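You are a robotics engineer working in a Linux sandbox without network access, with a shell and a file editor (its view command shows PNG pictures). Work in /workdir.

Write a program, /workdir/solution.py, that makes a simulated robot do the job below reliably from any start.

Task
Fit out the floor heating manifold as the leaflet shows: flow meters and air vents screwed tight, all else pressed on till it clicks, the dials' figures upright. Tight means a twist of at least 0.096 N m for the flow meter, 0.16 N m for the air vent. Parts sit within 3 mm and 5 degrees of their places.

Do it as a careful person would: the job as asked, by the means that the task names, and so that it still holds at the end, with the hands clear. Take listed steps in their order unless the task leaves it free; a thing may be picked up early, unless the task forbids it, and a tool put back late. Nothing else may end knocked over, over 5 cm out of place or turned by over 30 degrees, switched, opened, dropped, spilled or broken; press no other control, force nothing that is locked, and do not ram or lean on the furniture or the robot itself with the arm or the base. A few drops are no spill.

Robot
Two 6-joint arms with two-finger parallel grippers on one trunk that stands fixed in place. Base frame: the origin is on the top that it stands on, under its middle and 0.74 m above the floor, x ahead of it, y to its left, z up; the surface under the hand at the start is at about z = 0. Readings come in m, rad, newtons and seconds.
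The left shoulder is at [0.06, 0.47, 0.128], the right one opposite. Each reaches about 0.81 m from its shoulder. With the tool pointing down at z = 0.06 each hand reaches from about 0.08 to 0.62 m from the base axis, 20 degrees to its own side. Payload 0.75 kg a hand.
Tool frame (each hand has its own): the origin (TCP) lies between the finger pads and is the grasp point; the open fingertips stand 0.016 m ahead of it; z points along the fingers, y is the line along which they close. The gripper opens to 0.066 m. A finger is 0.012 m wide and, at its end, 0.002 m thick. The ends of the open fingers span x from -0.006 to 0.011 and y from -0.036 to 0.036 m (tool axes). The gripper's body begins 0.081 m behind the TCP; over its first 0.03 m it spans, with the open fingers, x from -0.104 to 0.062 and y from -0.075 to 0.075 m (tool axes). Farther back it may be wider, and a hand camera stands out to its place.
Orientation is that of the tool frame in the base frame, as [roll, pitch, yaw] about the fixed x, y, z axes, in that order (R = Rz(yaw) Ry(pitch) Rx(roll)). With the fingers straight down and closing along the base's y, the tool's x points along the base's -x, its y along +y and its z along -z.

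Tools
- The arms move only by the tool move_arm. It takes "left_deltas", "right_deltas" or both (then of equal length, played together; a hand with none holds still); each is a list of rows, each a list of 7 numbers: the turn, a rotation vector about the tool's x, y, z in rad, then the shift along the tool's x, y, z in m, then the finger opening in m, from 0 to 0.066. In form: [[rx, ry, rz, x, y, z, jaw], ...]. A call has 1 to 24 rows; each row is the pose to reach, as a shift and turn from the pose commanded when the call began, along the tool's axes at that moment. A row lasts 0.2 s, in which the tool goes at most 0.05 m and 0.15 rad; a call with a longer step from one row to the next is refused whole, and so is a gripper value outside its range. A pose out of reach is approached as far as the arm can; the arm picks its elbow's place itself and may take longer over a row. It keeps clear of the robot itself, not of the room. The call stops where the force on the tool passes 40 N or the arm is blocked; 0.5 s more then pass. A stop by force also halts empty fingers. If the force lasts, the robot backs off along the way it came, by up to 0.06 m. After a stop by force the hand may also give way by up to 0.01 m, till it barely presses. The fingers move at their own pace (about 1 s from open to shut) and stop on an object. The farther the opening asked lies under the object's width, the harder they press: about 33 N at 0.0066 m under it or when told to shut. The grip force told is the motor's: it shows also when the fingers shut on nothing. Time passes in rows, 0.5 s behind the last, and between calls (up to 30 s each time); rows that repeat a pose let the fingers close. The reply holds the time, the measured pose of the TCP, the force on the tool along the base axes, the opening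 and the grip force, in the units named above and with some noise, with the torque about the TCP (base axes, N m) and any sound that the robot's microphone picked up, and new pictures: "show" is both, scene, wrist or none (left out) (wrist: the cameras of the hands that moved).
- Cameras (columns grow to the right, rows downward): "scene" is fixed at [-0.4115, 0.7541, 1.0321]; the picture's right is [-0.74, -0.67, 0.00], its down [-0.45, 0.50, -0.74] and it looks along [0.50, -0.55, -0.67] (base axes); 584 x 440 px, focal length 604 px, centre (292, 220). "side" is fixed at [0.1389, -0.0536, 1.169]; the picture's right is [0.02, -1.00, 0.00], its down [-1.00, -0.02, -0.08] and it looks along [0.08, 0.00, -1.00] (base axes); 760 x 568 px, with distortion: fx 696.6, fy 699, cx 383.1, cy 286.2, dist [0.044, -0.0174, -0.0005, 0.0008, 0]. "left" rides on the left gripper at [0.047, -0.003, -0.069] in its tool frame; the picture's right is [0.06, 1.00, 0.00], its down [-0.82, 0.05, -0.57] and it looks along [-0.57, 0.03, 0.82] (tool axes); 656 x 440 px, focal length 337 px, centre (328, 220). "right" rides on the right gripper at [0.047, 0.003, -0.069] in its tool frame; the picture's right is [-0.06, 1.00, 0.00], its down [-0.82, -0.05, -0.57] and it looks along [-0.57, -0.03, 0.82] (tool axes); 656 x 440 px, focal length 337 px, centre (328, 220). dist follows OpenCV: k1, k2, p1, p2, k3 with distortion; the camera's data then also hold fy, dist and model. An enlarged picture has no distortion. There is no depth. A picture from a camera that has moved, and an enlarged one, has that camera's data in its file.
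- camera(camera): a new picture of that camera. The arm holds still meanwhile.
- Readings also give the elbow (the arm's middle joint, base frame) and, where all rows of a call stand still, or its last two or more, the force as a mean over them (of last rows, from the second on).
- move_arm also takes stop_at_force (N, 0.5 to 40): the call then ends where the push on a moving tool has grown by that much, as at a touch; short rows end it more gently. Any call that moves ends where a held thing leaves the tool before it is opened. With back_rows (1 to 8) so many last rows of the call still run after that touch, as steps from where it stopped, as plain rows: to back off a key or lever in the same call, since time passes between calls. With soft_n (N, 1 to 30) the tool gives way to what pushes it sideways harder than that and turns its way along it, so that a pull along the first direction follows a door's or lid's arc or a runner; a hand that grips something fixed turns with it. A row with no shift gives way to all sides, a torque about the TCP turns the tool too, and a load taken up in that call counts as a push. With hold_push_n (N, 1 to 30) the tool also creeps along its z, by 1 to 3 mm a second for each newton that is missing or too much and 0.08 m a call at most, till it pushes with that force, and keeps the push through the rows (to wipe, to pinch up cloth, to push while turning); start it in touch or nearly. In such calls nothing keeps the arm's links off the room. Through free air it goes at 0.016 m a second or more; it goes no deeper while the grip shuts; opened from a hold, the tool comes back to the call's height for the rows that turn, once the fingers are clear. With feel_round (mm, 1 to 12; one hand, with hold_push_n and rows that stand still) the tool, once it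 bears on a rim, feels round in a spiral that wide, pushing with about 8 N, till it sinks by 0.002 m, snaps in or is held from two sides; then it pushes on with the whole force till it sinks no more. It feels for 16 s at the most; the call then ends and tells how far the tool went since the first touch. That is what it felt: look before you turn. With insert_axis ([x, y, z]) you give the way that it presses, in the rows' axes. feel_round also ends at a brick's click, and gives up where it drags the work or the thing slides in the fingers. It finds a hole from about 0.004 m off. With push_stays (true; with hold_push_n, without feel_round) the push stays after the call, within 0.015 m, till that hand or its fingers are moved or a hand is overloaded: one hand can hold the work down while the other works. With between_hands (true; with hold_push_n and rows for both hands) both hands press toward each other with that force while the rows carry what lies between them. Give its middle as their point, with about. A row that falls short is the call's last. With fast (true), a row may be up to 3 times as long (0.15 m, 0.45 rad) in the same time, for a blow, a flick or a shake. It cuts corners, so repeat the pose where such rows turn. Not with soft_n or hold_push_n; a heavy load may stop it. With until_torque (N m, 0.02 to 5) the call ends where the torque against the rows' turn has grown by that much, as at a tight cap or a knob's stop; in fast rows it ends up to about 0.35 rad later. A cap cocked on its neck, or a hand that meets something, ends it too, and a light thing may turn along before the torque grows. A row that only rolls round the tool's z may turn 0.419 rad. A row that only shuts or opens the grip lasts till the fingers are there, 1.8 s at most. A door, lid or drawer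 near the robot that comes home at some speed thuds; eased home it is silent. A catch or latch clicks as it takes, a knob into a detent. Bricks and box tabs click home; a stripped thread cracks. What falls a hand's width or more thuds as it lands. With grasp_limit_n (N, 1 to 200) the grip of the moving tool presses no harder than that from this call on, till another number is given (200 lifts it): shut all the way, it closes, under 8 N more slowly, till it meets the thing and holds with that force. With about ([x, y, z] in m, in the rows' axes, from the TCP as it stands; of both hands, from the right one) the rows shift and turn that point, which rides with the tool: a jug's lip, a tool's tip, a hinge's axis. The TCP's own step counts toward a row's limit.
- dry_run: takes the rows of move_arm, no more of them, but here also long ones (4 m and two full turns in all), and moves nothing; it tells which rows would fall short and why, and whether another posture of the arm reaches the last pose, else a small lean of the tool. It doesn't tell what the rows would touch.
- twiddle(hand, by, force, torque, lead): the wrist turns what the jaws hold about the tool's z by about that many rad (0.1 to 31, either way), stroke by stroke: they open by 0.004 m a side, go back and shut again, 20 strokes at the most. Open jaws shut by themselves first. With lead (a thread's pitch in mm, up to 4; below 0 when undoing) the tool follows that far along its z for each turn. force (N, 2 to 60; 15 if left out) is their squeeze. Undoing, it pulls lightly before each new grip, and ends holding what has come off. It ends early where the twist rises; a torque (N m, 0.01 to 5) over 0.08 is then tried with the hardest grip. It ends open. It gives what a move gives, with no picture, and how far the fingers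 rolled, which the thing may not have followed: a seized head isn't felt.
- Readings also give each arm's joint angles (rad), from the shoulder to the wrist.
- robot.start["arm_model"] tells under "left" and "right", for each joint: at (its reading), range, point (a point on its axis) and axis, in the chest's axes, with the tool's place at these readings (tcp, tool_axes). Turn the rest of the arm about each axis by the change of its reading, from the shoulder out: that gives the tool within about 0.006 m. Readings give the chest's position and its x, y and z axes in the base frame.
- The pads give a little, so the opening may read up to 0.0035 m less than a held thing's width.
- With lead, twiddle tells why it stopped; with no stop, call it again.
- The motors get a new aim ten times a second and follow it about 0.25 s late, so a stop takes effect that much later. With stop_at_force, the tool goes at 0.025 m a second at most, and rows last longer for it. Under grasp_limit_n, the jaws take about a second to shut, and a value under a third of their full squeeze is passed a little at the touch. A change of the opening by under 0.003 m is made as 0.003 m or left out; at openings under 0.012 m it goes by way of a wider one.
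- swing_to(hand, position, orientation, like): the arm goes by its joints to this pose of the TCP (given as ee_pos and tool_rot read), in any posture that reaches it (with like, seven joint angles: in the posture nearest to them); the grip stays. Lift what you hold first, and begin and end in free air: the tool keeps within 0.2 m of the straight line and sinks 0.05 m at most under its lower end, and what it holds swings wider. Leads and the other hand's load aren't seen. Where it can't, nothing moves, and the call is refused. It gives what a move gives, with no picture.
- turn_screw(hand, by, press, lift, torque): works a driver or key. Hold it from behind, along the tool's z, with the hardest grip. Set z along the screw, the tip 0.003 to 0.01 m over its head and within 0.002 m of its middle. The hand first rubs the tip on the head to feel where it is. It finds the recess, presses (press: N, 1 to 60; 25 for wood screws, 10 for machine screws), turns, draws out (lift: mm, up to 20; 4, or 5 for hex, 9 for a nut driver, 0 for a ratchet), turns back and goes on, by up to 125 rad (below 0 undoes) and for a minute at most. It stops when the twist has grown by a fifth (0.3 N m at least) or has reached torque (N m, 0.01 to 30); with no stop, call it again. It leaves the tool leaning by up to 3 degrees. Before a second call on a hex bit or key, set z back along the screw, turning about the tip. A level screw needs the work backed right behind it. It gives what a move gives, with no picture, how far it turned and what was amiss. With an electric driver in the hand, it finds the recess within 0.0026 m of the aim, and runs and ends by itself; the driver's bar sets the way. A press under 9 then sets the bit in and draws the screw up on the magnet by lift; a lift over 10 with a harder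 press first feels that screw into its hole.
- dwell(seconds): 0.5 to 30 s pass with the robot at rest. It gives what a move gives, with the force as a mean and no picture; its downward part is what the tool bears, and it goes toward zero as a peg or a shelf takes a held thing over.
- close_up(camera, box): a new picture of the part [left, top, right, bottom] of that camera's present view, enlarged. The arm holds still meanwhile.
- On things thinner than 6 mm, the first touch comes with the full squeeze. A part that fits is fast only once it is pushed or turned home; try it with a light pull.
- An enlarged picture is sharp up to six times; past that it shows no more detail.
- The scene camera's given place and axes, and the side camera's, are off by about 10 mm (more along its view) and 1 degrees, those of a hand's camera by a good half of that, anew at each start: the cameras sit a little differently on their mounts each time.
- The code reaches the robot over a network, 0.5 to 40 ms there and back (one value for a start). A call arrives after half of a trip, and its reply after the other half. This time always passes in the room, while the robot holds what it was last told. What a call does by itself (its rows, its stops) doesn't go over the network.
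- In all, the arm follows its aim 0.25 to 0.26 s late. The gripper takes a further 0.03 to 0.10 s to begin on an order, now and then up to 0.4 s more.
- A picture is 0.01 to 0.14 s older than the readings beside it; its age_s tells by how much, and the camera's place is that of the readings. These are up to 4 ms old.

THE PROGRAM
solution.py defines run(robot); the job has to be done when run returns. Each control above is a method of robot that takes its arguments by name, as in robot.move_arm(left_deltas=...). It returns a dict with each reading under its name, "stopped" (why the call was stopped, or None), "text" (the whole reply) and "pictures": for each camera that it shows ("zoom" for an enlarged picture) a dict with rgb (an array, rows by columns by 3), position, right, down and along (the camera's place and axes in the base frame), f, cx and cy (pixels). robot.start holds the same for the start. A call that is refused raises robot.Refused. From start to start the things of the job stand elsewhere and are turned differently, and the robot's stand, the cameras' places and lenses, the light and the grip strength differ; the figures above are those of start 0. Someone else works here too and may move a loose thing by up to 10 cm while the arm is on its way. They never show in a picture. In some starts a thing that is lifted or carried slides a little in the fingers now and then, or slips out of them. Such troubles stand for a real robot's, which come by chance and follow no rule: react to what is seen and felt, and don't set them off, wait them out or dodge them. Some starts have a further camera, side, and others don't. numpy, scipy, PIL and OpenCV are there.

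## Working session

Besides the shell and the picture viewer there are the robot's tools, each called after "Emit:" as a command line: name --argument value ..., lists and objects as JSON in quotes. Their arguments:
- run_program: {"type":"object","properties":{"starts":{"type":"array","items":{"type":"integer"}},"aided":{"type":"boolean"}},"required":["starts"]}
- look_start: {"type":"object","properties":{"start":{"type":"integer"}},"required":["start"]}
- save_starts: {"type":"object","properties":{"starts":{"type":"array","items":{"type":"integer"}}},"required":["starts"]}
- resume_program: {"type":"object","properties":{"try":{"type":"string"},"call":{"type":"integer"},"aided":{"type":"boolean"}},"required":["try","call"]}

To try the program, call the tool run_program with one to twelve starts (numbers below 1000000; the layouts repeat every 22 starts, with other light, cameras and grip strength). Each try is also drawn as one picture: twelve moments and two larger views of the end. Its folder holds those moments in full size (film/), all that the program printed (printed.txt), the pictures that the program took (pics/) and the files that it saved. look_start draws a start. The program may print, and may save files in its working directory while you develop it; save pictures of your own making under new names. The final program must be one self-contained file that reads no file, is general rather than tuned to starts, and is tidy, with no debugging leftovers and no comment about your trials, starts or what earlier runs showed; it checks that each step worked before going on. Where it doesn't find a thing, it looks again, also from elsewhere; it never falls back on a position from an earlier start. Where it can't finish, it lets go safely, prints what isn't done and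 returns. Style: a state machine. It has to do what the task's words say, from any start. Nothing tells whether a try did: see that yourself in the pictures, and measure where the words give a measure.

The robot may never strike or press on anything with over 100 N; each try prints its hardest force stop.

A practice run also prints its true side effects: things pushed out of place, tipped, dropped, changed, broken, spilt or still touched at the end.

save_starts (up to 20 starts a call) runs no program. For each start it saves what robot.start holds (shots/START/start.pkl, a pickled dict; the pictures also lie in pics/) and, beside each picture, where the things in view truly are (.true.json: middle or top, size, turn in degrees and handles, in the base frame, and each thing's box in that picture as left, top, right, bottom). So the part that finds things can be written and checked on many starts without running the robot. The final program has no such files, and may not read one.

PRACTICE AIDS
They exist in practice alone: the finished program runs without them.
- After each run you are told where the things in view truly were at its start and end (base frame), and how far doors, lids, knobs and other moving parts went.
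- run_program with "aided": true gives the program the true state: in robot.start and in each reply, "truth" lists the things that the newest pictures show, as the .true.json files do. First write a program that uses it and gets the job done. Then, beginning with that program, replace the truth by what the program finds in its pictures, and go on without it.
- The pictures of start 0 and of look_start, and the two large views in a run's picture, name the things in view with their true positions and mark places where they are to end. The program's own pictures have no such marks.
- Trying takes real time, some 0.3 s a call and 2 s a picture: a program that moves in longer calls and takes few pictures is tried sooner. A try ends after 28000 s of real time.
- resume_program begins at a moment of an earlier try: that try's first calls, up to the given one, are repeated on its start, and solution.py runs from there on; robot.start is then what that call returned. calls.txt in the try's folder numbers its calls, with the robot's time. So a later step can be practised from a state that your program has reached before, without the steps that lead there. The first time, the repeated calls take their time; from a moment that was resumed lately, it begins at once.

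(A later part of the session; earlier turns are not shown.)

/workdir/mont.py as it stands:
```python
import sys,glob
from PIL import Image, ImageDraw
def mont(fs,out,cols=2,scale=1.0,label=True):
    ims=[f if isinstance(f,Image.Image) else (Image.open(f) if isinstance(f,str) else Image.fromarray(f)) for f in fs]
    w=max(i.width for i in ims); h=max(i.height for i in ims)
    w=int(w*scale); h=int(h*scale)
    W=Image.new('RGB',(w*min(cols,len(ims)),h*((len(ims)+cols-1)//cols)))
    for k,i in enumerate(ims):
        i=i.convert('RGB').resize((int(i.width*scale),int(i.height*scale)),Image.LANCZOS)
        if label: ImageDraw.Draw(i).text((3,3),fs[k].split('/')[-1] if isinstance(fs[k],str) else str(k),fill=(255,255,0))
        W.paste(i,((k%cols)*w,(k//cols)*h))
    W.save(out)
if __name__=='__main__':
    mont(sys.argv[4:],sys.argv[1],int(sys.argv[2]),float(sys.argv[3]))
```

```bash
cd /workdir && cat src/j_job.py; cat harness.py; cat h_gap.py; cat lg.sh mk.py
```

```text
# ---------------------------------------------------------------- the job

class State(enum.Enum):
    """Each state is the method of Job of the same name, which returns the next state."""
    LOCATE = "find the manifold and the leaflet"
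    PLAN = "choose the next part"
    SEARCH = "look for a part that is missing"
    APPROACH = "bring the hand over the part"
    GRASP = "take the part"
    CARRY = "bring the part over its seat"
    SET_DOWN = "lay the part on the table for another grip"
    INSERT = "put the part into its seat"
    PRESS = "press the part till it clicks"
    RELEASE = "let go of the part in its seat"
    SCREW = "screw the part tight"
    CHECK = "look at the part in its seat"
    RECOVER = "get clear after a mishap"
    FINISH = "let go, withdraw and report"
    END = "end"


MOST_STATES, MOST_TRIES, MOST_SEARCHES, MOST_MISHAPS = 900, 10, 30, 60
# Poses of the left tool from which to look at the manifold: x, y, z in mm, yaw and tilt in degrees.
FIRST_VIEWS = ((-125, 120, 280, -25, 5), (-20, 70, 210, -110, -20), (20, 150, 220, 10, 5), (-70, 140, 270, -40, 0),
               (-40, 230, 280, -70, 0), (-60, 30, 260, -50, -15), (-150, 40, 260, 0, 10))
# Offsets at which a part is tried on its seat: along the hand, where its camera judges worst, and sideways.
PECKS = np.array([(0, 0), (1.3, 0), (-1.3, 0), (0.6, 1.2), (-0.6, -1.2), (-0.6, 1.2), (0.6, -1.2), (2.6, 0), (-2.6, 0)]) * MM
MOST_PUSH = 36
THREAD_PITCH, THREAD_TURNS = 1.6 * MM, 2.8
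TIGHT_MARGIN, WRIST_FRICTION = 1.25, 0.04


class Job:
    def __init__(self, robot):
        self.room = Room(robot)
        self.arm = self.room.arms[0]
        self.pick = self.seat = self.spin = None
        self.spoilt = []
        self.searches = self.mishaps = self.fumbles = 0

    def run(self, state=State.LOCATE):
        for count in itertools.count():
            if state is State.END:
                return
            state = self.step(State.FINISH if count == MOST_STATES else state)

    def step(self, state):
        try:
            return getattr(self, state.name.lower())()
        except Mishap as mishap:
            print(f"Could not {state.value}: {mishap}.")
            self.mishaps += 1
            return State.RECOVER if self.mishaps < MOST_MISHAPS else State.FINISH

    # -- moves and looks that several states use

    def go(self, arm, q, opening=None):
        """Takes an arm to a posture through free air."""
        held = self.room.held
        if not arm.in_step:
            arm.swing(arm.q)
        load = held and (held.pose(held.kind.shape.hull), 0)
        path = self.room.space(arm).route(q, max(arm.jaw, min(opening or 0, JAW_OPEN)), load)
        if path is None:
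            raise Mishap("there is no clear way")
        arm.grip = opening or arm.grip
        arm.follow(path, spin=0.135 if held else 0.25)

    def travel(self, arm, q, opening=None):
        """The same, once the other arm is out of the way."""
        for other in self.room.arms:
            if other is not arm and not other.at_rest:
                self.arm = other
                self.go(other, REST, JAW_OPEN)
        self.arm = arm
        self.go(arm, q, opening)

    def travel_to(self, arm, tool, opening=None):
        q = self.room.space(arm).posture(tool)
        if q is None:
            raise Mishap("a pose is out of reach")
        self.travel(arm, q, opening)

    def look_from(self, arm, q):
        self.travel(arm, q, JAW_OPEN)
        return self.room.look(arm)

    def look_at_held(self):
        """Checks the hold and finds the part in the fingers. Tells whether it was seen."""
        self.arm.check_hold()
        view = self.room.look(self.arm)
        seen = self.room.sight_held(self.arm, view)
        if seen and self.room.held.kind in DIALS:
            upright = read_dial(view, self.arm.tool @ self.room.held.pose)
            self.room.held.read = upright is not None
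            if upright:
                self.room.held.pose = self.arm.tool.inv @ upright
        return seen

    def look_at_seat(self, view):
        """The pose of the part in the seat, a dial's with its x to the top of its figures, or None."""
        pose = self.room.sight_seated(self.arm, view, self.seat)
        return read_dial(view, pose) if pose and self.seat.kind in DIALS else pose

    def tool_for(self, height, offset=0):
        """The tool's pose that has the held part upright over its seat at this height."""
        return self.seat.at(height, self.spin).shifted(offset) @ self.room.held.pose.inv

    @property
    def held_end(self):
        return (self.arm.tool @ self.room.held.pose).p

    @property
    def held_grip(self):
        return Grip(self.room.held.pose.inv, self.arm.width)

    def let_go(self):
        self.arm.relax()
        self.room.held = None
        self.arm.set_grip(max(self.arm.jaw, self.arm.width) + PLAY)
        self.arm.line(backed(self.arm.tool, STAND_OFF))

    def hover(self, offset, rim):
        self.arm.line(self.tool_for(rim + 3 * MM, offset), within=0.5 * MM)

    def sink(self, offset, rim, floor):
        """Lowers the part past the rim till it bears on something. Gives the height at which it stops."""
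        for height in np.arange(rim - 3.5 * MM, floor - 1.5 * MM, -3 * MM):
            self.arm.line(self.tool_for(height, offset), step=4 * MM)
            if self.held_end[2] - height > 2.6 * MM or self.arm.clicked:
                break
        return self.held_end[2]

    def draw_out(self):
        """Lifts the part off its seat, for another try as it is or in a new grip."""
        self.arm.line(self.tool_for(self.seat.mouth + HOVER))
        return State.INSERT if self.seat.tries % 2 else State.SET_DOWN

    def stroke(self, strokes, point):
        """Grips the part in its seat and turns it once, or till it is tight. Gives the number of spins made."""
        arm, seat, path = self.arm, self.seat, strokes.path
        arm.pinch(seat.kind.width)
        done = stiff = 0
        while done < len(path) - 1 and not seat.fast:
            count = min(2 if stiff else 9 if seat.turned < (THREAD_TURNS - 0.9) * TURN else 5, len(path) - 1 - done)
            arm.follow(arm.q + path[done + 1:done + count + 1] - path[done], spin=strokes.spin, **arm.bearing_down(point, 3))
            done += count
            seat.turned += count * SPINS[1]
            stiff = stiff + 1 if arm.twist > TIGHT_MARGIN * seat.torque + WRIST_FRICTION else 0
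            seat.fast = stiff == 2
        arm.relax()
        arm.set_grip(seat.kind.width + 1.5 * PLAY)
        return done

    # -- the states

    def locate(self):
        room, views = self.room, []
        for arm in room.arms[::-1]:
            side, anchored = SIDE[arm.hand], 0
            for x, y, z, yaw, tilt in FIRST_VIEWS:
                tool = Pose(np.array([x, y * side, z]) * MM, about_z(yaw * side * DEG) @ DOWN @ about_y(tilt * DEG))
                if anchored < 3 and (q := room.space(arm).nearest_posture(tool)) is not None:
                    view = self.look_from(arm, q)
                    anchored += view.anchored
                    views += [(arm, view)] * view.anchored
            if anchored < 2:
                print("The manifold was not found.")
                return State.FINISH
        room.leaflet = find_leaflet([view for _, view in views])
        room.wonder()
        for arm, view in views:
            room.scan(arm, view)
        return State.PLAN

    def plan(self):
        seats = [seat for seat in self.room.seats if not seat.done]
        if not seats or any(seat.tries >= MOST_TRIES for seat in seats):
            return State.FINISH
        self.seat = next((seat for seat in seats if seat.filled), None)
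        if self.seat:
            return State.SCREW
        self.pick = Chooser(self.room, seats[0].kind, self.spoilt).choose()
        return State.APPROACH if self.pick else State.SEARCH

    def search(self):
        room = self.room
        self.searches += 1
        if self.searches > MOST_SEARCHES:
            return State.FINISH
        if self.searches == 1:
            kind = next(seat.kind for seat in room.seats if not seat.done)
            for part in room.loose:
                if part.kind is kind:
                    part.doubt = 10 * MM
                    room.wonder(part.middle)
        if room.interest.sum() < 15:
            room.wonder()
        if vantage := room.next_vantage():
            room.scan(vantage[0], self.look_from(*vantage))
        return State.PLAN

    def approach(self):
        room, pick = self.room, self.pick
        arm, part, planned = pick.arm, pick.part, pick.tool
        self.spoilt.append(dataclasses.replace(pick, part=dataclasses.replace(part)))
        self.travel_to(arm, backed(planned, STAND_OFF), pick.grip.opening + PLAY)
        view = room.look(arm)
        part.doubt = max(part.doubt, 3 * MM)
        room.scan(arm, view)
        if part not in room.loose:
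            return State.PLAN
        if part.kind in DIALS and not part.read and (upright := read_dial(view, part.pose)):
            part.pose, part.read = upright, True
            self.spoilt.pop()
            return State.PLAN
        rating = Chooser(room, part.kind).rate_pick(arm, part, pick.grip, pick.spin, -math.inf)
        shift = planned.twist_to(pick.tool)
        if norm(shift[3:]) > 12 * MM or norm(shift[:3]) > 0.4 or rating < min(0, pick.score - 1.5 * MM):
            return State.PLAN
        return State.GRASP

    def grasp(self):
        room, pick = self.room, self.pick
        arm, part = pick.arm, pick.part
        if room.space(arm, part).rate([pick.tool], arm.jaw) < GOOD:
            arm.grip = pick.grip.opening
        arm.line(backed(pick.tool, 17 * MM))
        found = room.finder(arm, room.look(arm)).again(part)
        if not found:
            arm.line(backed(pick.tool, STAND_OFF))
            room.lose(part)
            return State.PLAN
        part.pose = found.pose
        arm.line(backed(pick.tool, 15 * MM), within=(0.5 if pick.relay else 1) * MM)
        arm.line(pick.tool, step=6 * MM)
        if (pick.tool.p - arm.tool.p) @ pick.tool.axis > 4 * MM:
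            raise Mishap("the fingers met something")
        room.loose.remove(part)
        room.held = Part(part.kind, arm.tool.inv @ part.pose, read=part.read)
        room.held.pose.p[1] -= room.held.pose(pick.grip.pose(0.01 * Z)[2] * Z)[1]
        room.taken = dataclasses.replace(room.held, doubt=(10 if part.propped else 2) * MM)
        self.searches = self.fumbles = 0
        arm.pinch(pick.grip.width)
        arm.line(arm.tool.shifted((2 * LIFT if part.on_seat else LIFT) * Z))
        seen = self.look_at_held()
        if seen:
            self.spoilt.pop()
        return State.CARRY if seen and not pick.relay else State.SET_DOWN

    def carry(self):
        held, arm = self.room.held, self.arm
        if held.kind in DIALS and not held.read:
            return State.SET_DOWN
        spins = (0.0,) if held.read else tuple(SPINS)
        _, self.spin, self.seat = Chooser(self.room, held.kind).seat_for(arm, self.held_grip, spins)
        if self.seat is None:
            return State.SET_DOWN
        arm.clicked = False
        self.travel_to(arm, self.tool_for(self.seat.mouth + HOVER))
        return State.INSERT if self.look_at_held() else State.SET_DOWN

    def set_down(self):
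        room, arm, held, self.seat = self.room, self.arm, self.room.held, None
        chooser = Chooser(room, held.kind)
        staged = chooser.stage(arm, self.held_grip) or next(chooser.stagings(arm, self.held_grip), None)
        laid, tool = staged if staged and self.fumbles < 4 else (self.pick.part, self.pick.part.pose @ held.pose.inv)
        end = tool @ held.pose
        self.travel_to(arm, tool.shifted(LIFT * Z))
        self.look_at_held()
        tool = end @ room.held.pose.inv
        arm.line(tool.shifted(8 * MM * Z))
        arm.line(tool.shifted(-1.5 * MM * Z), step=4 * MM)
        laid.doubt = 10 * MM
        room.loose.append(laid)
        self.let_go()
        room.scan(arm, room.look(arm))
        return State.PLAN

    def insert(self):
        seat, arm = self.seat, self.arm
        seat.tries += 1
        if seat.mouth > seat.gate:
            arm.line(self.tool_for(seat.mouth + 3 * MM), within=1.2 * MM)
            arm.line(self.tool_for(seat.gate + 8 * MM), step=12 * MM)
        arm.line(self.tool_for(seat.gate + 4 * MM), within=1 * MM)
        if self.look_at_held():
            across, rim = unit(arm.tool.R[:, 1] * (1, 1, 0)), seat.gate
            if seat.torque:
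                self.hover(5 * MM * across, rim + 1 * MM)
                rim = self.sink(5 * MM * across, rim, rim - 8 * MM)
                arm.line(arm.tool.shifted(3 * MM * Z))
            for along, sideways in PECKS:
                offset = along * np.cross(Z, across) + sideways * across
                self.hover(offset, rim)
                if self.sink(offset, rim, rim - seat.gate + seat.home) < rim - 3.3 * MM or arm.clicked:
                    return State.RELEASE if seat.torque else State.PRESS
                arm.line(arm.tool.shifted(3 * MM * Z))
        return self.draw_out()

    def press(self):
        arm, force = self.arm, 14
        offset = (self.held_end - self.seat.spot) * (1, 1, 0)
        for _ in range(12):
            if not arm.clicked:
                arm.press(self.tool_for(self.held_end[2], offset), self.held_end, force)
                force += min(12, 1.2 * (MOST_PUSH - norm(arm.force)))
        if not arm.clicked:
            arm.relax()
        return State.RELEASE if arm.clicked else self.draw_out()

    def release(self):
        self.seat.filled, self.seat.fast = True, self.arm.clicked and not self.seat.torque
        self.let_go()
        return State.CHECK

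    def screw(self):
        room, seat = self.room, self.seat
        seat.tries += 1
        opening, point = seat.kind.width + 1.5 * PLAY, seat.at(seat.entered + 38 * MM).p
        strokes = max((room.space(arm, seat).strokes(point, opening) for arm in room.arms), key=lambda option: option.value)
        if not strokes.postures:
            raise Mishap("no hand can turn it")
        arm, limit = strokes.arm, seat.turned + 5 * TURN
        self.travel_to(arm, backed(strokes.tools[0], STAND_OFF), opening)
        room.look(arm)
        while seat.turned < limit and not seat.fast:
            first = strokes.tools[0].shifted(-THREAD_PITCH * np.clip(seat.turned / TURN - 0.5, 0, THREAD_TURNS) * Z)
            if norm((first.p - arm.tool.p) * (1, 1, 0.4)) > 1.3 * MM:
                arm.line(first, within=1 * MM)
            done = self.stroke(strokes, point)
            if not seat.fast:
                arm.follow(arm.q + strokes.path[done - 1::-1] - strokes.path[done], spin=max(strokes.spin, 0.25))
        arm.line(backed(arm.tool, STAND_OFF))
        return State.CHECK

    def check(self):
        room, seat = self.room, self.seat
        pose = self.look_at_seat(room.look(self.arm))
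        top = seat.part.pose((seat.kind.shape.top + 3 * MM) * Z)
        if not pose and (vantage := room.vantage([self.arm], top, 0.15, top[None], np.ones(1))):
            pose = self.look_at_seat(self.look_from(*vantage))
        home = pose and pose.p[2] < seat.home + 2.5 * MM and abs(turn_vector(pose.R)[2]) < 4 * DEG
        seat.done = seat.fast = bool(seat.fast and home)
        seat.filled = seat.done or bool(pose and seat.torque)
        if not pose:
            seat.turned = 0.0
            room.wonder(seat.spot)
        elif not seat.filled:
            room.loose.append(Part(seat.kind, seat.at(pose.p[2], turn_vector(pose.R)[2]), read=seat.kind in DIALS))
        return State.PLAN

    def recover(self):
        room, arm, held, seat = self.room, self.arm, self.room.held, self.seat
        at_seat = held and seat and norm(self.held_end - seat.at(seat.gate).p) < seat.mouth - seat.gate + 2 * HOVER
        if at_seat and (arm.clicked or not arm.holding):
            return State.RELEASE
        if held and arm.holding:
            self.fumbles += 1
            with contextlib.suppress(Mishap):
                arm.line(arm.tool.shifted((seat.mouth + HOVER - self.held_end[2] if at_seat else 2 * HOVER) * Z))
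            return State.CARRY if self.look_at_held() and self.fumbles < 3 and not self.pick.relay else State.SET_DOWN
        if held:
            room.wonder(self.held_end)
        room.held = None
        with contextlib.suppress(Mishap):
            arm.set_grip(arm.grip or max(arm.jaw, arm.width) + PLAY)
            arm.line(backed(arm.tool, STAND_OFF if arm.tool.p[2] < 0.18 else 0))
        if seat and seat.filled and not seat.done:
            return State.CHECK
        room.scan(arm, room.look(arm))
        return State.PLAN

    def finish(self):
        if self.room.held and self.arm.holding:
            with contextlib.suppress(Mishap):
                self.set_down()
        for arm in sorted(self.room.arms, key=lambda arm: arm is not self.arm):
            with contextlib.suppress(Mishap):
                self.go(arm, REST, None if arm.holding else JAW_OPEN)
        undone = [seat.name for seat in self.room.seats if not seat.done]
        print("Not done: " + ", ".join(undone) if undone else "The manifold is fitted out.")
        return State.END


def run(robot):
    Job(robot).run()


# ================= development harness (not part of the final program)
import os as _os, pickle as _pk, time as _time, sys as _sys, traceback as _tb, json as _json
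np.set_printoptions(precision=1, suppress=True, linewidth=200)
_S = {'clock': 0, 'calls': 0, 'n': 0, 'log': []}
def say(*a): print('%.0f #%d' % (_S['clock'], _S['calls']), *a, file=open('dev.txt', 'a'))
def _tw(t): return t * np.r_[[1 / DEG] * 3, [1e3] * 3]
class _Robot:
    def __init__(s, r): s.__dict__.update(r=r, start=r.start, Refused=r.Refused)
    def __getattr__(s, name):
        if name.startswith('__'): raise AttributeError(name)
        def f(**k):
            _S['calls'] += 1
            try: r = getattr(s.r, name)(**k)
            except s.Refused: _S['calls'] -= 1; raise
            _S['clock'] = r.get('clock', _S['clock'])
            extra = [l for l in r['text'].split('\n') if l and not l.startswith(('clock', 'left_', 'right_', 'left joints allow', 'right joints allow', 'chest', 'stops so', 'taken', 'truth'))]
            if extra and name not in ('camera', 'close_up'): say('      !', name, str(extra)[:300])
            return r
        return f
def _wrap(cls, name, after):
    old = getattr(cls, name)
    def new(s, *a, **k):
        t = _time.process_time(); r = old(s, *a, **k); _S['t' + name] = _S.get('t' + name, 0) + _time.process_time() - t
        after(s, r, *a, **k); return r
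    setattr(cls, name, new)
_COL = [(255,0,255),(0,255,0),(255,255,0),(0,255,255),(255,0,0),(0,0,255),(255,0,0)]
def _keep(view, tag, *E):
    im = view.rgb.copy()
    for e in E:
        e, px, n = view.trace(e)
        for p, m in zip(px, e.material): cv2.circle(im, tuple((p * 16).round().astype(int).tolist()), 12, _COL[m], -1, cv2.LINE_AA, 4)
    cv2.imwrite('o%04d_%s.jpg' % (_S['calls'], tag), im[..., ::-1], [1, 88])
def _desc(p): return '%s %s tilt %.0f d%.1f' % (p.kind.name, (p.middle * 1e3).round(), np.arccos(np.clip(p.pose.axis[2], -1, 1)) / DEG, p.doubt * 1e3)
_old_absorb = Calibration.absorb
def _absorb(s, at, pivot, fit): _S['fit'] = '%.2f %d %s' % (fit.share, fit.count, _tw(Pose(pivot).twist_to(fit.pose @ Pose(pivot)))); _old_absorb(s, at, pivot, fit)
Calibration.absorb = _absorb
def _look(s, v, arm):
    say('    look', arm.hand[0], _S['fit'] if v.anchored else 'free'); _S['view'] = v
    _pk.dump(dict(rgb=v.rgb, f=v.f, centre=v.centre, cam=(v.camera.p, v.camera.R), tool=(arm.tool.p, arm.tool.R), jaw=arm.jaw, hand=arm.hand, q=arm.q, bench=s.calibration.state[:4].copy(), leaflet=(s.leaflet.p, s.leaflet.R), state=_S.get('state'),
                  held=s.held and (s.held.kind.name, s.held.pose.p, s.held.pose.R), seats=[(t.filled, t.done) for t in s.seats], loose=[(p.kind.name, p.pose.p, p.pose.R, p.doubt) for p in s.loose], other=[a.q for a in s.arms]), open('v%04d.pk' % _S['calls'], 'wb'))
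_wrap(Room, 'look', _look)
def _scan(s, r, arm, view):
    _keep(view, 'scan', *[p.kind.shape.edges(p.pose, view.camera.p) for p in s.loose]); now = {id(p): _desc(p) for p in s.loose}; was = _S.get('known', {})
    say('    scan missing', [s.missing(k) for k in KINDS], 'interest %.0f' % s.interest.sum(), '+', [d for i, d in now.items() if i not in was], '-', [d for i, d in was.items() if i not in now]); _S['known'] = now; _S.setdefault('refs', []).extend(s.loose)
_wrap(Room, 'scan', _scan)
_old_locate = View.locate
def _locate(s, *a, **k): _S['prev'] = _S.get('last'); f = _S['last'] = _old_locate(s, *a, **k); return f
View.locate = _locate
def _held(s, r, arm, view):
    H = s.held.pose; say('    held', r, '%.2f/%.2f %d' % (_S['prev'].share, _S['last'].share, _S['last'].count), 'slid', _tw((arm.tool @ H).twist_to(_S['last'].pose)), 'mid', s.held.middle * 1e3, 'lean %.1f %.1f' % (np.arctan2(H.axis[0], -H.axis[2]) / DEG, np.arcsin(H.axis[1]) / DEG), 'jaw %.1f' % (arm.jaw * 1e3))
    _keep(view, 'held', s.held.kind.shape.edges(arm.tool @ H, view.camera.p))
_wrap(Room, 'sight_held', _held)
def _seated(s, r, arm, view, seat):
    f = _S['last']; say('    seated', seat.name, r is not None, '%.2f %d' % (f.share, f.count), _tw(seat.at(seat.home).twist_to(f.pose))); _keep(view, 'seated', seat.kind.shape.edges(f.pose, view.camera.p))
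_wrap(Room, 'sight_seated', _seated)
def _choose(s, p):
    say('  pick', p and (p.arm.hand, _desc(p.part), 'lean %.0f' % (np.arctan2(-p.grip.pose.axis[0], -p.grip.pose.axis[2]) / DEG) + " w%.0f %s" % (p.grip.width * 1e3, "relay" if p.relay else ""), 'spin %.0f' % (p.spin / DEG), 'score %.1f' % (p.score * 1e3)))
_wrap(Chooser, 'choose', _choose)
def _line(s, r, goal, *a, **k):
    if _S.get('state') in ('GRASP', 'SET_DOWN') and k.get('step'): say('      line z %.1f' % (goal.p[2] * 1e3), _tw(goal.twist_to(s.tool))[3:], 'F', s.force)
_wrap(Arm, 'line', _line)
_wrap(Arm, 'press', lambda s, r, tool, point, force: say('      press %.0f' % force, 'z %.1f' % (point[2] * 1e3), _tw(tool.twist_to(s.tool)), 'F', s.force))
def _follow(s, r, path, *a, **k):
    if 'lead' in k: say('      turn %.0f twist %.2f z %.1f jaw %.1f' % (len(path) * 10, s.twist, s.tool.p[2] * 1e3, s.jaw * 1e3), 'F', s.force, 'T', np.array(_S['reply'][s.hand + '_ft_torque']) * 100)
_wrap(Arm, 'follow', _follow)
_wrap(Space, 'strokes', lambda s, r, *a: say('    strokes', s.arm.hand, 'lean %.0f angle %.0f' % (r.lean / DEG, r.angle / DEG)))
for _c, _n in ((Space, 'route'), (Room, 'next_vantage')): _wrap(_c, _n, lambda *a, **k: None)
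class _Pickler(_pk.Pickler):
    def persistent_id(s, o):
        if isinstance(o, _Robot): return 'robot'
        if isinstance(o, Kind): return o.name
        if isinstance(o, State): return 'S:' + o.name
    def reducer_override(s, o):
        if isinstance(o, type) and globals().get(o.__name__) is o and o.__module__ == __name__: return eval, ('__import__("builtins")._G[%r]' % o.__name__,)
        return NotImplemented
class _Unpickler(_pk.Unpickler):
    def persistent_load(s, i): return _S['robot'] if i == 'robot' else State[i[2:]] if i[:2] == 'S:' else next(k for k in KINDS if k.name == i)
import builtins as _b; _b._G = globals()
_old_step = Job.step
def _step(s, state):
    _S['state'] = state.name; say(state.name, s.seat.name if s.seat and state.name in ('INSERT', 'SCREW') else '')
    with open('j%04d.pk' % _S['calls'], 'wb') as f: _Pickler(f).dump((s, state, _S['calls']))
    r = _old_step(s, state)
    return _HOOK(s, state, r)
Job.step = _step
def _HOOK(job, state, nxt): return nxt
_RESUME = None
def run(robot):
    R = _S['robot'] = _Robot(robot)
    try:
        if _RESUME:
            job, state, _S['calls'] = _Unpickler(open(_RESUME, 'rb')).load(); R.start = _pk.load(open(_os.path.dirname(_RESUME) + '/start.pk', 'rb'))
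        else:
            job, state = Job(R), State.LOCATE
        _pk.dump(R.start, open('start.pk', 'wb'))
        job.run(state)
    except Exception:
        say(_tb.format_exc()); print('crashed')
    say({k: round(v) for k, v in _S.items() if k[0] == 't'}, 'cpu', round(_time.process_time()))
_old_take = Arm.take
def _take(s, reply):
    _old_take(s, reply); _S['reply'] = reply
Arm.take = _take
_old_send = Arm.send
def _send(s, aims, **o):
    try: _old_send(s, aims, **o)
    finally:
        with open('moves.pk', 'ab') as f: _pk.dump((_S['calls'], _S.get('state'), s.hand, np.array(aims), s.q, s.force, np.array(_S['reply'][s.hand + '_ft_torque']), s.jaw, _S['clock']), f)
Arm.send = _send

_wrap(Job, 'sink', lambda s, r, offset, rim, floor: say('      sink off', offset[:2] * 1e3, 'rim %+.1f depth %.1f' % ((rim - s.seat.gate) * 1e3, (rim - r) * 1e3), 'at', (s.held_end - s.seat.spot)[:2] * 1e3, 'F', s.arm.force))
_old_read = read_dial
def read_dial(view, pose):
    r = _old_read(view, pose); say('    dial', r and '%.1f' % (np.arctan2(r.R[1, 0], r.R[0, 0]) / DEG)); return r
_START=int(_os.getcwd().split('start')[-1])
_K={0:(VENT,),8:(METER,),20:(METER,),21:(METER,VENT),7:(VENT,),17:(METER,),4:(METER,),6:DIALS,19:DIALS,10:DIALS,2:DIALS,3:(VENT,)}[_START%22]
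_oc=Chooser.choose
def _ch(s):
    if s.kind in (METER,VENT):
        hard=[p for p in s.room.loose if p.kind is s.kind and (195*MM<p.middle[1]<238*MM and -.11<p.middle[0]<.15 or p.propped or _START%22==3 and p.middle[1]>.36)]
        if hard and not _S.get('relayed'):
            keep=s.room.loose; parts=hard
            best=s.direct(parts)
            for g in (s.kind.grips,s.kind.rough):
                if not best or best.score<.5*MM:
                    r=s.by_way_of_table(parts,g); best=r if r and (not best or r.score>best.score+1.5*MM) else best
            _choose(s,best); return best
    return _oc(s)
Chooser.choose=_ch
def _HOOK(job,state,nxt):
    room=job.room
    if state is State.LOCATE:
        room.seats=[s for s in room.seats if s.kind in _K]
        if METER in _K: room.seats=room.seats[1:2]+room.seats[4:5]
        elif VENT in _K: room.seats=room.seats[:1]
        room.wonder(np.array([0,.216,0]))
        for k in range(2):
            v=room.next_vantage()
            if v: room.scan(v[0],job.look_from(*v))
    if state is State.SET_DOWN: _S['relayed']=True
    if state is State.CHECK: _S['relayed']=False
    if job.mishaps>6 or _S['clock']>400 or job.searches>8: return State.END
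    return nxt
#!/bin/bash
# brief log
grep -v "look [lr]\|turn [0-9]* twist\|scan missing\|strokes\| PLAN\| CARRY\| RELEASE\| APPROACH\| LOCATE" $1/dev.txt | cut -c1-${2:-170}
# usage: mk.py [final] | [hook.py ...] [resume=path]
import sys,glob
s=''.join(open(f).read() for f in sorted(glob.glob('/workdir/src/*.py')))
if 'final' not in sys.argv:
    s+=open('/workdir/harness.py').read().replace("print(f\"Could","say(f\"Could")
    s=s.replace('print(f"Could not','say(f"!! Could not')
    for a in sys.argv[1:]:
        s+='\n_RESUME=%r\n'%('/workdir/'+a[7:]) if a.startswith('resume=') else '\n'+open(a).read()
compile(s,'solution','exec'); open('/workdir/solution.py','w').write(s)
```

```bash
cd /workdir && for s in 10 2; do echo == $s; ./lg.sh runs/028_start$s 190; done
```

```text
== 10
35 #20   pick ('left', 'red dial [-189.  401.   15.] tilt 0 d9.7', 'lean -15 w40 ', 'spin 260', 'score 5.7')
40 #22     dial None
40 #22 GRASP 
44 #26       line z 28.3 [ 0.2 -0.3 -0.1] F [1.8 0.4 2. ]
47 #29     held True 0.89/0.88 111 slid [ 0.3  0.3  6.  -0.2  0.3  0.1] mid [5.3 0.1 9. ] lean -16.1 -0.2 jaw 38.1
47 #29     dial 165.8
47 #29 SET_DOWN 
50 #31     held True 0.87/0.88 110 slid [  0.2  -1.1 165.5   0.1   0.2   0.1] mid [5.4 0.1 9. ] lean -16.2 -0.2 jaw 38.1
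50 #31     dial 129.9
52 #33       line z 24.6 [ 0.7 -0.7  2.3] F [ 0.3  1.6 10.1]
55 #37   pick ('left', 'red dial [-260.  124.   15.] tilt 0 d0.9', 'lean 15 w40 ', 'spin 320', 'score 5.6')
59 #39     dial 129.8
59 #39   pick ('left', 'red dial [-257.  126.   15.] tilt 0 d0.9', 'lean -15 w40 ', 'spin 0', 'score 4.0')
65 #41   pick ('right', 'red dial [-191.  153.   15.] tilt 180 d1.1', 'lean 135 w40 relay', 'spin 250', 'score -1.2')
75 #44     dial None
75 #44 GRASP 
79 #49       line z 18.0 [ 1.5 -0.2  1.2] F [-1.  -5.6  3.6]
82 #52     held True 0.63/0.70 102 slid [-3.5 -1.5  0.  -2.2  6.  -3.1] mid [-2.4  0.1  8.2] lean 135.2 0.7 jaw 38.1
82 #52     dial None
82 #52 SET_DOWN 
90 #55     held True 0.75/0.85 100 slid [-0.2 -0.   0.4  0.2 -0.4  1. ] mid [-2.4  0.1  7.7] lean 136.2 0.5 jaw 38.1
90 #55     dial None
92 #57       line z 31.5 [ 0.   0.1 -0.7] F [0.3 0.8 2.3]
95 #61   pick ('left', 'red dial [-213.  174.   20.] tilt 90 d0.9', 'lean -65 w40 ', 'spin 0', 'score 4.6')
104 #64     dial None
104 #64 GRASP 
110 #69       line z 23.7 [ 0.7 -0.3  0.3] F [0.1 3.4 2. ]
112 #72     held True 0.84/0.90 92 slid [-1.1  0.  -0.  -0.1  0.3 -1.5] mid [ 6.5  0.2 10.2] lean -65.6 -0.2 jaw 38.1
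112 #72     dial None
112 #72 SET_DOWN 
122 #75     held True 0.72/0.88 90 slid [ 0.  0.  0.  0. -0.  0.] mid [ 5.3  0.2 11.2] lean -61.8 -0.5 jaw 38.1
122 #75     dial None
125 #77       line z 25.1 [-0.3  0.3 -0.5] F [0.  0.1 7.2]
128 #81   pick ('right', 'red dial [-262.  124.   13.] tilt 45 d0.9', 'lean -65 w40 ', 'spin 10', 'score 4.6')
136 #84     dial None
136 #84 GRASP 
140 #88       line z 25.4 [-0.  -0.2 -0.4] F [0.2 1.2 2.5]
142 #91     held True 0.69/0.78 90 slid [-0.  0. -0.  0. -0.  0.] mid [6.1 0.2 9.3] lean -59.1 0.2 jaw 38.4
142 #91     dial None
142 #91 SET_DOWN 
146 #93     held True 0.80/0.81 86 slid [-0.4  0.7  0.2  0.4 -0.4 -0. ] mid [6.  0.4 9.2] lean -58.9 -0.3 jaw 37.8
146 #93     dial None
148 #95       line z 24.4 [1.5 2.6 6.6] F [-2.  -5.5  9.4]
151 #99   pick ('left', 'red dial [-260.  125.   15.] tilt 0 d10.0', 'lean 15 w40 ', 'spin 320', 'score 5.6')
159 #102     dial 143.7
159 #102   pick ('left', 'red dial [-255.  122.   15.] tilt 0 d0.9', 'lean 15 w40 ', 'spin 170', 'score 5.4')
161 #104 GRASP 
166 #108       line z 27.3 [1.3 0.1 1. ] F [0.8 0.1 1.6]
169 #111     held True 0.79/0.82 120 slid [-0.1  1.6  7.5 -0.7 -0.1 -0. ] mid [ 1.   0.3 11.8] lean 14.1 0.7 jaw 38.1
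169 #111     dial None
169 #111 SET_DOWN 
172 #113     held True 0.90/0.93 121 slid [-1.3 -0.1  7.5  0.1 -0.5  0. ] mid [ 1.   0.2 11.9] lean 13.7 0.8 jaw 38.1
172 #113     dial None
174 #115       line z 25.8 [ 1.5 -0.6  2.3] F [ 0.7  1.4 10.3]
177 #119   pick ('left', 'red dial [-258.  124.   15.] tilt 0 d0.9', 'lean 15 w40 ', 'spin 310', 'score 5.6')
179 #121     dial -139.1
179 #121   pick ('left', 'red dial [-258.  124.   15.] tilt 0 d0.9', 'lean 15 w40 ', 'spin 100', 'score 5.6')
182 #123 GRASP 
187 #128       line z 27.3 [ 0.7 -0.  -1.4] F [-0.8 -1.3  2.1]
189 #131     held True 0.86/0.80 106 slid [-0.3  1.   7.4 -0.5 -0.2  0.1] mid [0.7 0.2 6.6] lean 14.0 0.3 jaw 36.8
189 #131     dial -140.1
195 #133     held True 0.86/0.87 107 slid [-0.7 -0.1 -1.1  0.1 -0.4  0.2] mid [0.7 0.2 6.4] lean 13.8 0.4 jaw 36.8
195 #133     dial -0.1
195 #133 INSERT red dial on the flow bar
196 #135     held True 0.85/0.85 106 slid [-0.8 -0.9  6.3  0.5 -0.4  0.2] mid [0.8 0.3 6.4] lean 13.7 0.3 jaw 36.8
196 #135     dial 0.3
203 #142       sink off [ 0. -0.] rim +0.0 depth 2.9 at [-0.3 -0.4] F [-3.4  5.   5.5]
208 #147       sink off [ 0.3 -1.3] rim +0.0 depth 2.9 at [-0.1 -0.5] F [-2.9  3.   8.2]
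218 #157       sink off [-0.3  1.3] rim +0.0 depth 9.3 at [-0.3 -0.2] F [-3.1  3.5  4.5]
218 #157 PRESS 
219 #158       press 14 z 111.9 [-0.3 -0.3 -0.2 -0.2  0.1 -0.1] F [-1.2  1.3  6.1]
220 #159       press 26 z 111.8 [-0.1 -0.3 -0.3 -0.2  0.1 -1.4] F [ 3.9 -5.7 16.9]
222 #160       ! move_arm ['heard: snap']
222 #160       press 38 z 110.3 [ 0.2 -0.1  0.  -0.   0.1 -3.8] F [ 4.6 -6.5 21.2]
225 #163 CHECK 
225 #164     seated red dial on the flow bar True 0.94 156 [ 0.3 -0.5 -0.  -0.1 -0.1  1.2]
225 #164     dial -0.2
225 #164   pick ('left', 'blue dial [118. 158.  15.] tilt 0 d6.4', 'lean -22 w40 relay', 'spin 250', 'score 4.1')
230 #166     dial None
230 #166   pick ('left', 'blue dial [115. 155.  15.] tilt 0 d1.1', 'lean 35 w40 relay', 'spin 70', 'score 3.9')
235 #168     dial 8.8
235 #168   pick ('left', 'blue dial [116. 157.  15.] tilt 0 d1.0', 'lean 22 w40 relay', 'spin 60', 'score 3.1')
237 #170 GRASP 
243 #178       line z 39.6 [-0.8  0.8 -1.3] F [-0.6  0.   1.8]
246 #181     held True 1.00/1.00 119 slid [-0.8  0.   0.  -0.  -0.4  0.2] mid [ 1.4  0.1 19.8] lean 21.9 0.5 jaw 38.4
246 #181     dial 8.8
246 #181 SET_DOWN 
254 #184     held True 1.00/1.00 119 slid [ 0.2  0.8  0.1 -0.4  0.1  0.1] mid [ 1.4  0.1 19.8] lean 21.9 0.6 jaw 38.4
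254 #184     dial -110.2
256 #186       line z 32.4 [0.6 1.3 2.5] F [ 1.4  0.  11.6]
259 #190   pick ('right', 'blue dial [-260.  126.   15.] tilt 0 d1.0', 'lean -15 w40 ', 'spin 230', 'score 5.3')
267 #193     dial None
267 #193 GRASP 
271 #197       line z 28.3 [ 0.6 -0.6 -0.3] F [0.5 1.2 1.4]
274 #200     held True 0.89/0.92 101 slid [ 0.4 -0.1  0.   0.1  0.4  0.2] mid [6.1 0.  5.7] lean -15.4 0.3 jaw 36.8
274 #200     dial -110.8
283 #203     held True 0.87/0.88 101 slid [  -0.6   -0.5 -110.3   -0.5   -0.1    0.3] mid [ 6.1 -0.1  5.4] lean -15.4 0.5 jaw 36.5
283 #203     dial -0.3
283 #203 INSERT blue dial on the return bar
287 #209     held True 0.84/0.91 99 slid [  -0.5    0.7 -116.3   -0.5    0.2    0.3] mid [ 6.1 -0.1  5.4] lean -15.5 0.4 jaw 36.5
287 #209     dial 0.1
292 #215       sink off [0. 0.] rim +0.0 depth 0.9 at [ 1.6 -0.6] F [4.  8.  3.4]
300 #223       sink off [-1.2  0.4] rim +0.0 depth 2.2 at [ 1.4 -0.4] F [2.9 2.6 8.6]
304 #227       sink off [ 1.2 -0.4] rim +0.0 depth 0.6 at [ 1.6 -0.7] F [3.4 9.2 3.3]
312 #236       sink off [-0.2  1.3] rim +0.0 depth 5.5 at [ 1.7 -0.6] F [-0.9 -1.6  7.5]
312 #236 PRESS 
313 #237       press 14 z 100.7 [-0.1 -0.1 -0.1 -0.3  0.1 -3.1] F [0.9 5.3 6.9]
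315 #238       press 26 z 97.6 [ 0.2  0.1 -0.2 -0.2 -0.2 -0.6] F [ 2.4  3.3 14.6]
316 #239       press 38 z 97.0 [ 0.3  0.  -0.2 -0.2 -0.  -1.1] F [ 0.6 -1.3 19.2]
318 #240       ! move_arm ['heard: snap']
318 #240       press 50 z 95.9 [ 0.   0.3 -0.4 -0.1 -0.4 -4.1] F [ 2.8  5.9 28.1]
320 #243 CHECK 
320 #244     seated blue dial on the return bar True 0.96 176 [-0.1  0.9 -0.   0.9 -0.5  1.5]
320 #244     dial -0.6
320 #244 FINISH 
325 #246 {'troute': 1, 'tfollow': 1, 'tlook': 6, 'tscan': 24, 'tnext_vantage': 0, 'tchoose': 4, 'tline': 1, 'tsight_held': 1, 'tsink': 0, 'tpress': 0, 'tsight_seated': 0} cpu 41
== 2
40 #20   pick ('left', 'red dial [-33. 222.  15.] tilt 53 d5.5', 'lean -48 w40 relay', 'spin 10', 'score 4.7')
45 #22     dial None
45 #22 GRASP 
52 #30       line z 37.3 [-0.2  0.1 -0.1] F [ 0.7 -0.9  1.6]
55 #33     held True 0.76/0.76 165 slid [-0. -0.  0.  0.  0. -0.] mid [ 8.2 -0.3 24.6] lean -48.1 0.5 jaw 38.5
55 #33     dial -65.9
55 #33 SET_DOWN 
62 #36     held True 0.75/0.77 162 slid [-0.1 -0.  34.4  0.2 -0.1  0.1] mid [ 8.2 -0.3 24.5] lean -47.9 0.5 jaw 38.5
62 #36     dial None
65 #38       line z 37.0 [-0.5 -0.6  3.9] F [1.3 1.1 7.9]
68 #42   pick ('left', 'red dial [-235.  125.   15.] tilt 0 d10.0', 'lean -15 w40 ', 'spin 250', 'score 5.8')
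70 #44     dial None
70 #44 GRASP 
73 #48       line z 28.3 [ 0.5 -1.3  1.6] F [ 0.5 -0.1  1.5]
76 #51     held True 0.84/0.86 110 slid [ 0.6  0.8  6.1 -0.3  0.4  0.2] mid [ 5.9 -0.1  9.9] lean -16.0 0.7 jaw 38.2
76 #51     dial -134.8
76 #51 SET_DOWN 
76 #53     held True 0.85/0.89 109 slid [  -0.6    2.3 -129.3   -0.4    0.4    0.1] mid [ 6.  -0.1  9.9] lean -16.1 0.8 jaw 38.2
76 #53     dial -140.2
78 #55       line z 25.6 [-0.8 -0.5  3.2] F [-0.4  2.1  7.4]
81 #59   pick ('left', 'red dial [-236.  123.   15.] tilt 0 d0.9', 'lean -15 w40 ', 'spin 240', 'score 5.8')
82 #61     dial None
82 #61 GRASP 
86 #66       line z 28.3 [-0.  -1.3  1.1] F [ 0.4 -0.8  1.9]
88 #69     held True 0.71/0.88 104 slid [-0.  0. -0.  0. -0. -0.] mid [6.1 0.1 6.4] lean -16.1 -3.0 jaw 37.0
88 #69     dial -139.7
88 #69 SET_DOWN 
90 #71     held True 0.88/0.87 106 slid [  -0.2    0.  -133.7   -0.     0.     0. ] mid [6.1 0.1 6.4] lean -16.1 -3.0 jaw 37.0
90 #71     dial -130.1
92 #73       line z 22.3 [ 0.1 -0.6  3.3] F [-0.3  1.4  8.9]
94 #77   pick ('left', 'red dial [-235.  122.   15.] tilt 0 d0.9', 'lean -15 w40 ', 'spin 250', 'score 5.8')
96 #79     dial None
96 #79 GRASP 
99 #83       line z 28.3 [ 0.1  0.2 -0.2] F [-1.   2.6  1.2]
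101 #86     held True 0.69/0.89 110 slid [ 0. -0. -0.  0. -0.  0.] mid [5.1 0.2 7.8] lean -15.9 -3.9 jaw 37.5
101 #86     dial -128.7
101 #86 SET_DOWN 
102 #88     held True 0.88/0.90 110 slid [   0.1   -0.  -123.    -0.     0.    -0. ] mid [5.1 0.2 7.8] lean -15.9 -3.9 jaw 37.5
102 #88     dial -130.0
104 #90       line z 23.4 [ 0.4 -0.2  3.4] F [0.9 3.3 7.6]
107 #94   pick ('left', 'red dial [-235.  123.   15.] tilt 0 d0.9', 'lean -15 w40 ', 'spin 250', 'score 5.8')
108 #96     dial None
108 #96 GRASP 
112 #100       line z 28.3 [-0.4  0.   0.1] F [-0.7  2.8  0.4]
114 #103     held True 0.88/0.88 113 slid [ 0.3 -0.1  0.   0.1  0.3  0.1] mid [ 5.8 -0.   9.5] lean -16.0 0.0 jaw 38.5
114 #103     dial -129.5
114 #103 SET_DOWN 
115 #105     held True 0.88/0.88 113 slid [   0.6    0.5 -129.8    0.     0.2    0.1] mid [ 5.9 -0.   9.5] lean -16.1 0.1 jaw 38.5
115 #105     dial -130.1
117 #107       line z 25.2 [-0.7 -0.8  3.2] F [-0.6  1.2  8.7]
120 #111   pick ('left', 'red dial [-236.  122.   15.] tilt 0 d0.9', 'lean -15 w40 ', 'spin 240', 'score 5.8')
121 #113     dial None
121 #113 GRASP 
124 #117       line z 28.3 [-0.1  0.2 -0.2] F [ 0.5 -1.   2.1]
127 #120     held True 0.87/0.88 110 slid [ 0.1 -0.4 -0.   0.3  0.1  0.1] mid [ 5.1 -0.2  9.1] lean -15.7 -0.4 jaw 38.0
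127 #120     dial -130.5
127 #120 SET_DOWN 
128 #122     held True 0.88/0.87 111 slid [   0.5    0.1 -130.5    0.2    0.1    0.1] mid [ 5.2 -0.2  9. ] lean -15.8 -0.5 jaw 38.0
128 #122     dial -130.0
130 #124       line z 24.6 [-0.1 -0.9  3.3] F [0.5 1.4 9.6]
132 #128   pick ('left', 'red dial [-236.  122.   15.] tilt 0 d0.9', 'lean -15 w40 ', 'spin 240', 'score 5.8')
134 #130     dial None
134 #130 GRASP 
137 #134       line z 28.3 [-0.3 -0.4 -0.1] F [-0.4  0.4  0.9]
140 #137     held True 0.89/0.88 112 slid [ 0.2 -0.2  0.   0.1  0.2  0.1] mid [ 5.7 -0.1  9.3] lean -15.8 -0.0 jaw 38.0
140 #137     dial -129.7
140 #137 SET_DOWN 
141 #139     held True 0.89/0.89 112 slid [  -0.1    0.9 -129.7    0.     0.2    0.1] mid [ 5.7 -0.1  9.2] lean -16.0 0.0 jaw 38.0
141 #139     dial -120.0
143 #141       line z 24.9 [ 1.1 -1.8  3.1] F [ 0.6  1.1 12.6]
146 #145   pick ('left', 'red dial [-235.  121.   15.] tilt 0 d0.9', 'lean -15 w40 ', 'spin 240', 'score 5.8')
147 #147     dial None
147 #147 GRASP 
150 #151       line z 28.3 [0.1 0.5 0.2] F [-0.3  1.6  1.5]
152 #154     held True 0.88/0.86 111 slid [ 0.3 -0.1  0.   0.1  0.2  0.1] mid [ 5.1 -0.2 10. ] lean -15.8 -0.1 jaw 38.2
152 #154     dial -119.7
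157 #156     held True 0.82/0.82 111 slid [  -0.9    0.2 -120.9   -0.3    0.     0.1] mid [ 5.2 -0.2 10. ] lean -16.0 -0.1 jaw 38.2
157 #156     dial 0.3
157 #156 INSERT red dial on the flow bar
158 #158     held True 0.90/0.89 112 slid [  -0.3   -0.1 -120.8   -0.2   -0.1    0.1] mid [ 5.2 -0.3  9.9] lean -15.9 -0.1 jaw 38.2
158 #158     dial -0.1
161 #161       sink off [-0.  0.] rim +0.0 depth 0.6 at [ 0.8 -0.1] F [  7.2 -10.9   2.4]
170 #171       sink off [-1.3 -0. ] rim +0.0 depth 9.1 at [ 0.6 -0.4] F [ 4.4 -6.7 11. ]
170 #171 PRESS 
171 #172       press 14 z 112.1 [-0.1 -0.3  0.2 -0.2  0.2 -0.1] F [-0.8  2.8  2. ]
172 #173       press 26 z 112.0 [-0.3 -0.1  0.2 -0.2  0.2 -1. ] F [ 5.3 -7.7 15.5]
174 #174       ! move_arm ['heard: snap']
174 #174       press 38 z 111.0 [-0.2  0.4  0.4  0.1  0.4 -4.1] F [ 7.3 -9.9 18.7]
177 #177 CHECK 
177 #178     seated red dial on the flow bar True 0.85 176 [ 0.2  0.9  0.   0.4 -0.2  1.3]
177 #178     dial 0.4
177 #178   pick ('left', 'blue dial [175. 186.  15.] tilt 0 d6.4', 'lean 15 w40 ', 'spin 150', 'score 4.6')
182 #180     dial 43.8
182 #180   pick ('left', 'blue dial [171. 186.  15.] tilt 0 d1.0', 'lean -15 w40 ', 'spin 270', 'score 5.1')
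187 #182   pick ('left', 'blue dial [173. 184.  15.] tilt 0 d0.9', 'lean -30 w40 ', 'spin 250', 'score 5.6')
188 #184 GRASP 
191 #188       line z 28.3 [0.3 0.8 0.1] F [-6.   4.1  0. ]
194 #191     held True 0.80/0.82 113 slid [ 0.2  0.3 -0.6 -0.3  0.3  0.1] mid [ 8.2 -0.1  5.8] lean -30.1 0.3 jaw 37.0
194 #191     dial 44.1
197 #193     held True 0.81/0.82 113 slid [ 0.2  0.2  0.4 -0.   0.2  0.1] mid [ 8.3 -0.2  5.7] lean -30.1 0.6 jaw 37.0
197 #193     dial -0.4
197 #193 INSERT blue dial on the return bar
198 #195     held True 0.86/0.87 114 slid [ 0.1  0.2  0.  -0.1  0.1  0. ] mid [ 8.2 -0.3  5.7] lean -30.0 0.6 jaw 37.0
198 #195     dial 0.2
205 #202       sink off [0. 0.] rim +0.0 depth 2.7 at [-0.6 -1.7] F [-0.1 -0.9  5.6]
210 #209       sink off [0.4 1.2] rim +0.0 depth -5.4 at [ 1.9 -0.2] F [ 0.6  1.9 13.8]
215 #214       sink off [-0.4 -1.2] rim +0.0 depth 1.5 at [-0.3 -1.6] F [-1.4  2.1  9. ]
222 #221       sink off [1.3 0.2] rim +0.0 depth 0.6 at [-0.5 -1.5] F [ 1.  -0.5  5.7]
228 #229       sink off [-1.3 -0.2] rim +0.0 depth 1.8 at [-0.4 -1.3] F [ 0.1 -1.6  8.8]
236 #238       sink off [ 0.9 -1. ] rim +0.0 depth 5.5 at [-0.3 -1.7] F [-1.6  1.2  7.2]
236 #238 PRESS 
237 #239       press 14 z 100.7 [-0.1 -0.1 -0.1 -0.3  0.4 -2.1] F [ 2.5 -3.2  9. ]
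239 #240       press 26 z 98.6 [-0.  -0.3 -0.2 -0.3  0.2 -1.4] F [-0.2 -1.8 15.9]
240 #241       press 38 z 97.3 [ 0.1 -0.5 -0.6 -0.6  0.2 -1.1] F [ 1.4 -3.2 23.2]
242 #242       ! move_arm ['heard: snap']
242 #242       press 50 z 96.2 [ 0.3 -0.6 -0.6 -0.4  0.2 -3.8] F [ 2.6 -6.6 35. ]
245 #245 CHECK 
245 #246     seated blue dial on the return bar True 0.93 176 [ 0.1 -0.6 -0.  -0.4 -1.4  2.2]
245 #246     dial -0.5
245 #246 FINISH 
248 #248 {'troute': 0, 'tfollow': 1, 'tlook': 6, 'tscan': 19, 'tnext_vantage': 0, 'tchoose': 1, 'tline': 1, 'tsight_held': 1, 'tsink': 0, 'tpress': 0, 'tsight_seated': 0} cpu 32
```

```bash
cd /workdir && grep -n "look [lr]" runs/028_start4/dev.txt | head -60; cat t58.py; cat off.py
```

```text
2:5 #5     look r 0.91 305 [  1.5   2.2   5.4 -30.4  82.    5.8]
3:9 #7     look r 0.83 602 [-0.3 -0.5  0.2  5.4 -3.6 -2.2]
4:12 #9     look r 0.80 264 [-0.1  0.1  0.  -0.8 -0.8 -0.5]
5:16 #12     look l 0.89 911 [ 0.1  3.3  1.2 -7.8 16.4 -9.3]
6:19 #14     look l free
7:21 #16     look l 0.88 395 [ 0.   0.3 -0.   0.2 -2.6 -1.2]
8:23 #18     look l 0.88 821 [-0.4 -0.5  0.   1.9 -1.8  1.2]
15:41 #20     look l 0.93 439 [ 0.1  0.5 -0.3 -2.8  0.3 -1.2]
17:44 #22     look l 0.84 336 [-0.6  0.8 -0.8 -2.6 -3.7  1.2]
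22:47 #24     look l free
27:54 #26     look l free
32:57 #28     look l free
35:58 #30     look l free
39:67 #34     look r 0.71 186 [-0.6  0.4  0.8 -5.2 -2.4 -3.5]
42:68 #36     look r 0.65 126 [-0.  -0.1 -0.   0.4  0.   0.3]
44:74 #43     look r 0.67 108 [ 0.1  0.  -0.   0.4 -0.1 -0. ]
47:81 #46     look r 0.70 230 [-0.1  0.2  0.1 -0.5  0.2 -0.1]
50:85 #52     look r 0.75 207 [0.  0.1 0.  0.1 0.2 0.2]
57:110 #80     look r 0.80 338 [-0.   0.1  0.   0.1 -0.3  0. ]
63:116 #83     look l free
67:124 #92     look l free
73:125 #94     look l free
77:132 #103     look l free
83:134 #105     look l free
87:141 #114     look l free
93:142 #116     look l free
98:146 #121     look l free
104:148 #124     look l free
108:156 #133     look l 0.51 485 [-1.   0.1  0.2 -5.8 -2.3 -2.5]
114:156 #135     look l 0.76 463 [ 0.2 -0.4 -0.1 -2.2 -0.1 -0.9]
118:163 #143     look l 0.83 481 [ 0.1 -0.3 -0.  -1.   0.1 -0. ]
124:164 #145     look l 0.84 454 [ 0.1 -0.2 -0.1 -0.6  0.2 -0.3]
exec(open('off.py').read())
run=sys.argv[1]; ims=[]
js=sorted(_g.glob(run+'/j*.pk'))
for c in map(int,sys.argv[2:]):
    job=load([j for j in js if int(j[-7:-3])<c][-1]); room=job.room
    v,d=loadview(run+'/v%04d.pk'%c); arm=room.arms[HANDS.index(d['hand'])]
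    for a_,q in zip(room.arms,d['other']): a_.q=q
    room.calibration.move_to(arm.hand,arm.q)
    pivot=v.camera(.2*Z); sp=room.calibration.spread(functools.partial(room.calibration.camera,arm.hand,arm.q),pivot)
    at=functools.partial(room.landmarks,arm,v.camera.p)
    f0=v.fit(at,Pose(),pivot,sp,(10,3))
    f=v.locate(at,Pose(),pivot,np.diag([1*DEG]*3+[5*MM]*3),50,turns=(-.03,0,.03),scales=(.95,1,1.05),shrink=2)
    tool=Pose(*d['tool']); print(c,'sd',_tw(norm(sp)),'local %.2f %d'%(f0.share,f0.count),'global %.2f %d'%(f.share,f.count),'at tcp',_tw(tool.twist_to(f.pose@tool)),'q',d['q']/DEG)
    ims.append(draw(v,at(Pose()))); ims.append(draw(v,at(f.pose)))
mont(ims[:12],'v/a.png',4,.7)
# offline: load a job checkpoint with the present source
import glob as _g, pickle, time, json, sys, os
exec(compile(''.join(open(f).read() for f in sorted(_g.glob('/workdir/src/*.py')))+open('/workdir/harness.py').read(),'all_src','exec'))
from mont import mont
def say(*a): print(*a)
class _Fake:
    Refused=KeyError
def load(path):
    f=_Fake(); f.start=pickle.load(open(os.path.dirname(path)+'/start.pk','rb')); _S['robot']=_Robot(f)
    return _Unpickler(open(path,'rb')).load()[0]
def loadview(path):
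    d=pickle.load(open(path,'rb'))
    v=View(dict(rgb=d['rgb'],f=d['f'],cx=d['centre'][0]+.5,cy=d['centre'][1]+.5),Pose(*d['cam'])); T=Pose(*d['tool'])
    for k in finger_hulls(d['jaw']): v.hide(T(k),3)
    return v,d
COL={'dark':(255,0,255),'red':(0,255,0),'blue':(255,255,0),'brass':(0,255,255),'white':(255,0,0),'wood':(0,0,255),'bright':(255,0,0)}
def draw(v,E,s=1,im=None):
    if im is None: im=cv2.resize(v.rgb,None,fx=s,fy=s,interpolation=cv2.INTER_CUBIC)
    E,px,n=v.trace(E)
    for p,m in zip(px,E.material): cv2.circle(im,tuple(((p+.5)*s*16-8).round().astype(int).tolist()),14,COL.get(MATERIALS[m],(255,128,0)),-1,cv2.LINE_AA,4)
    return im
```

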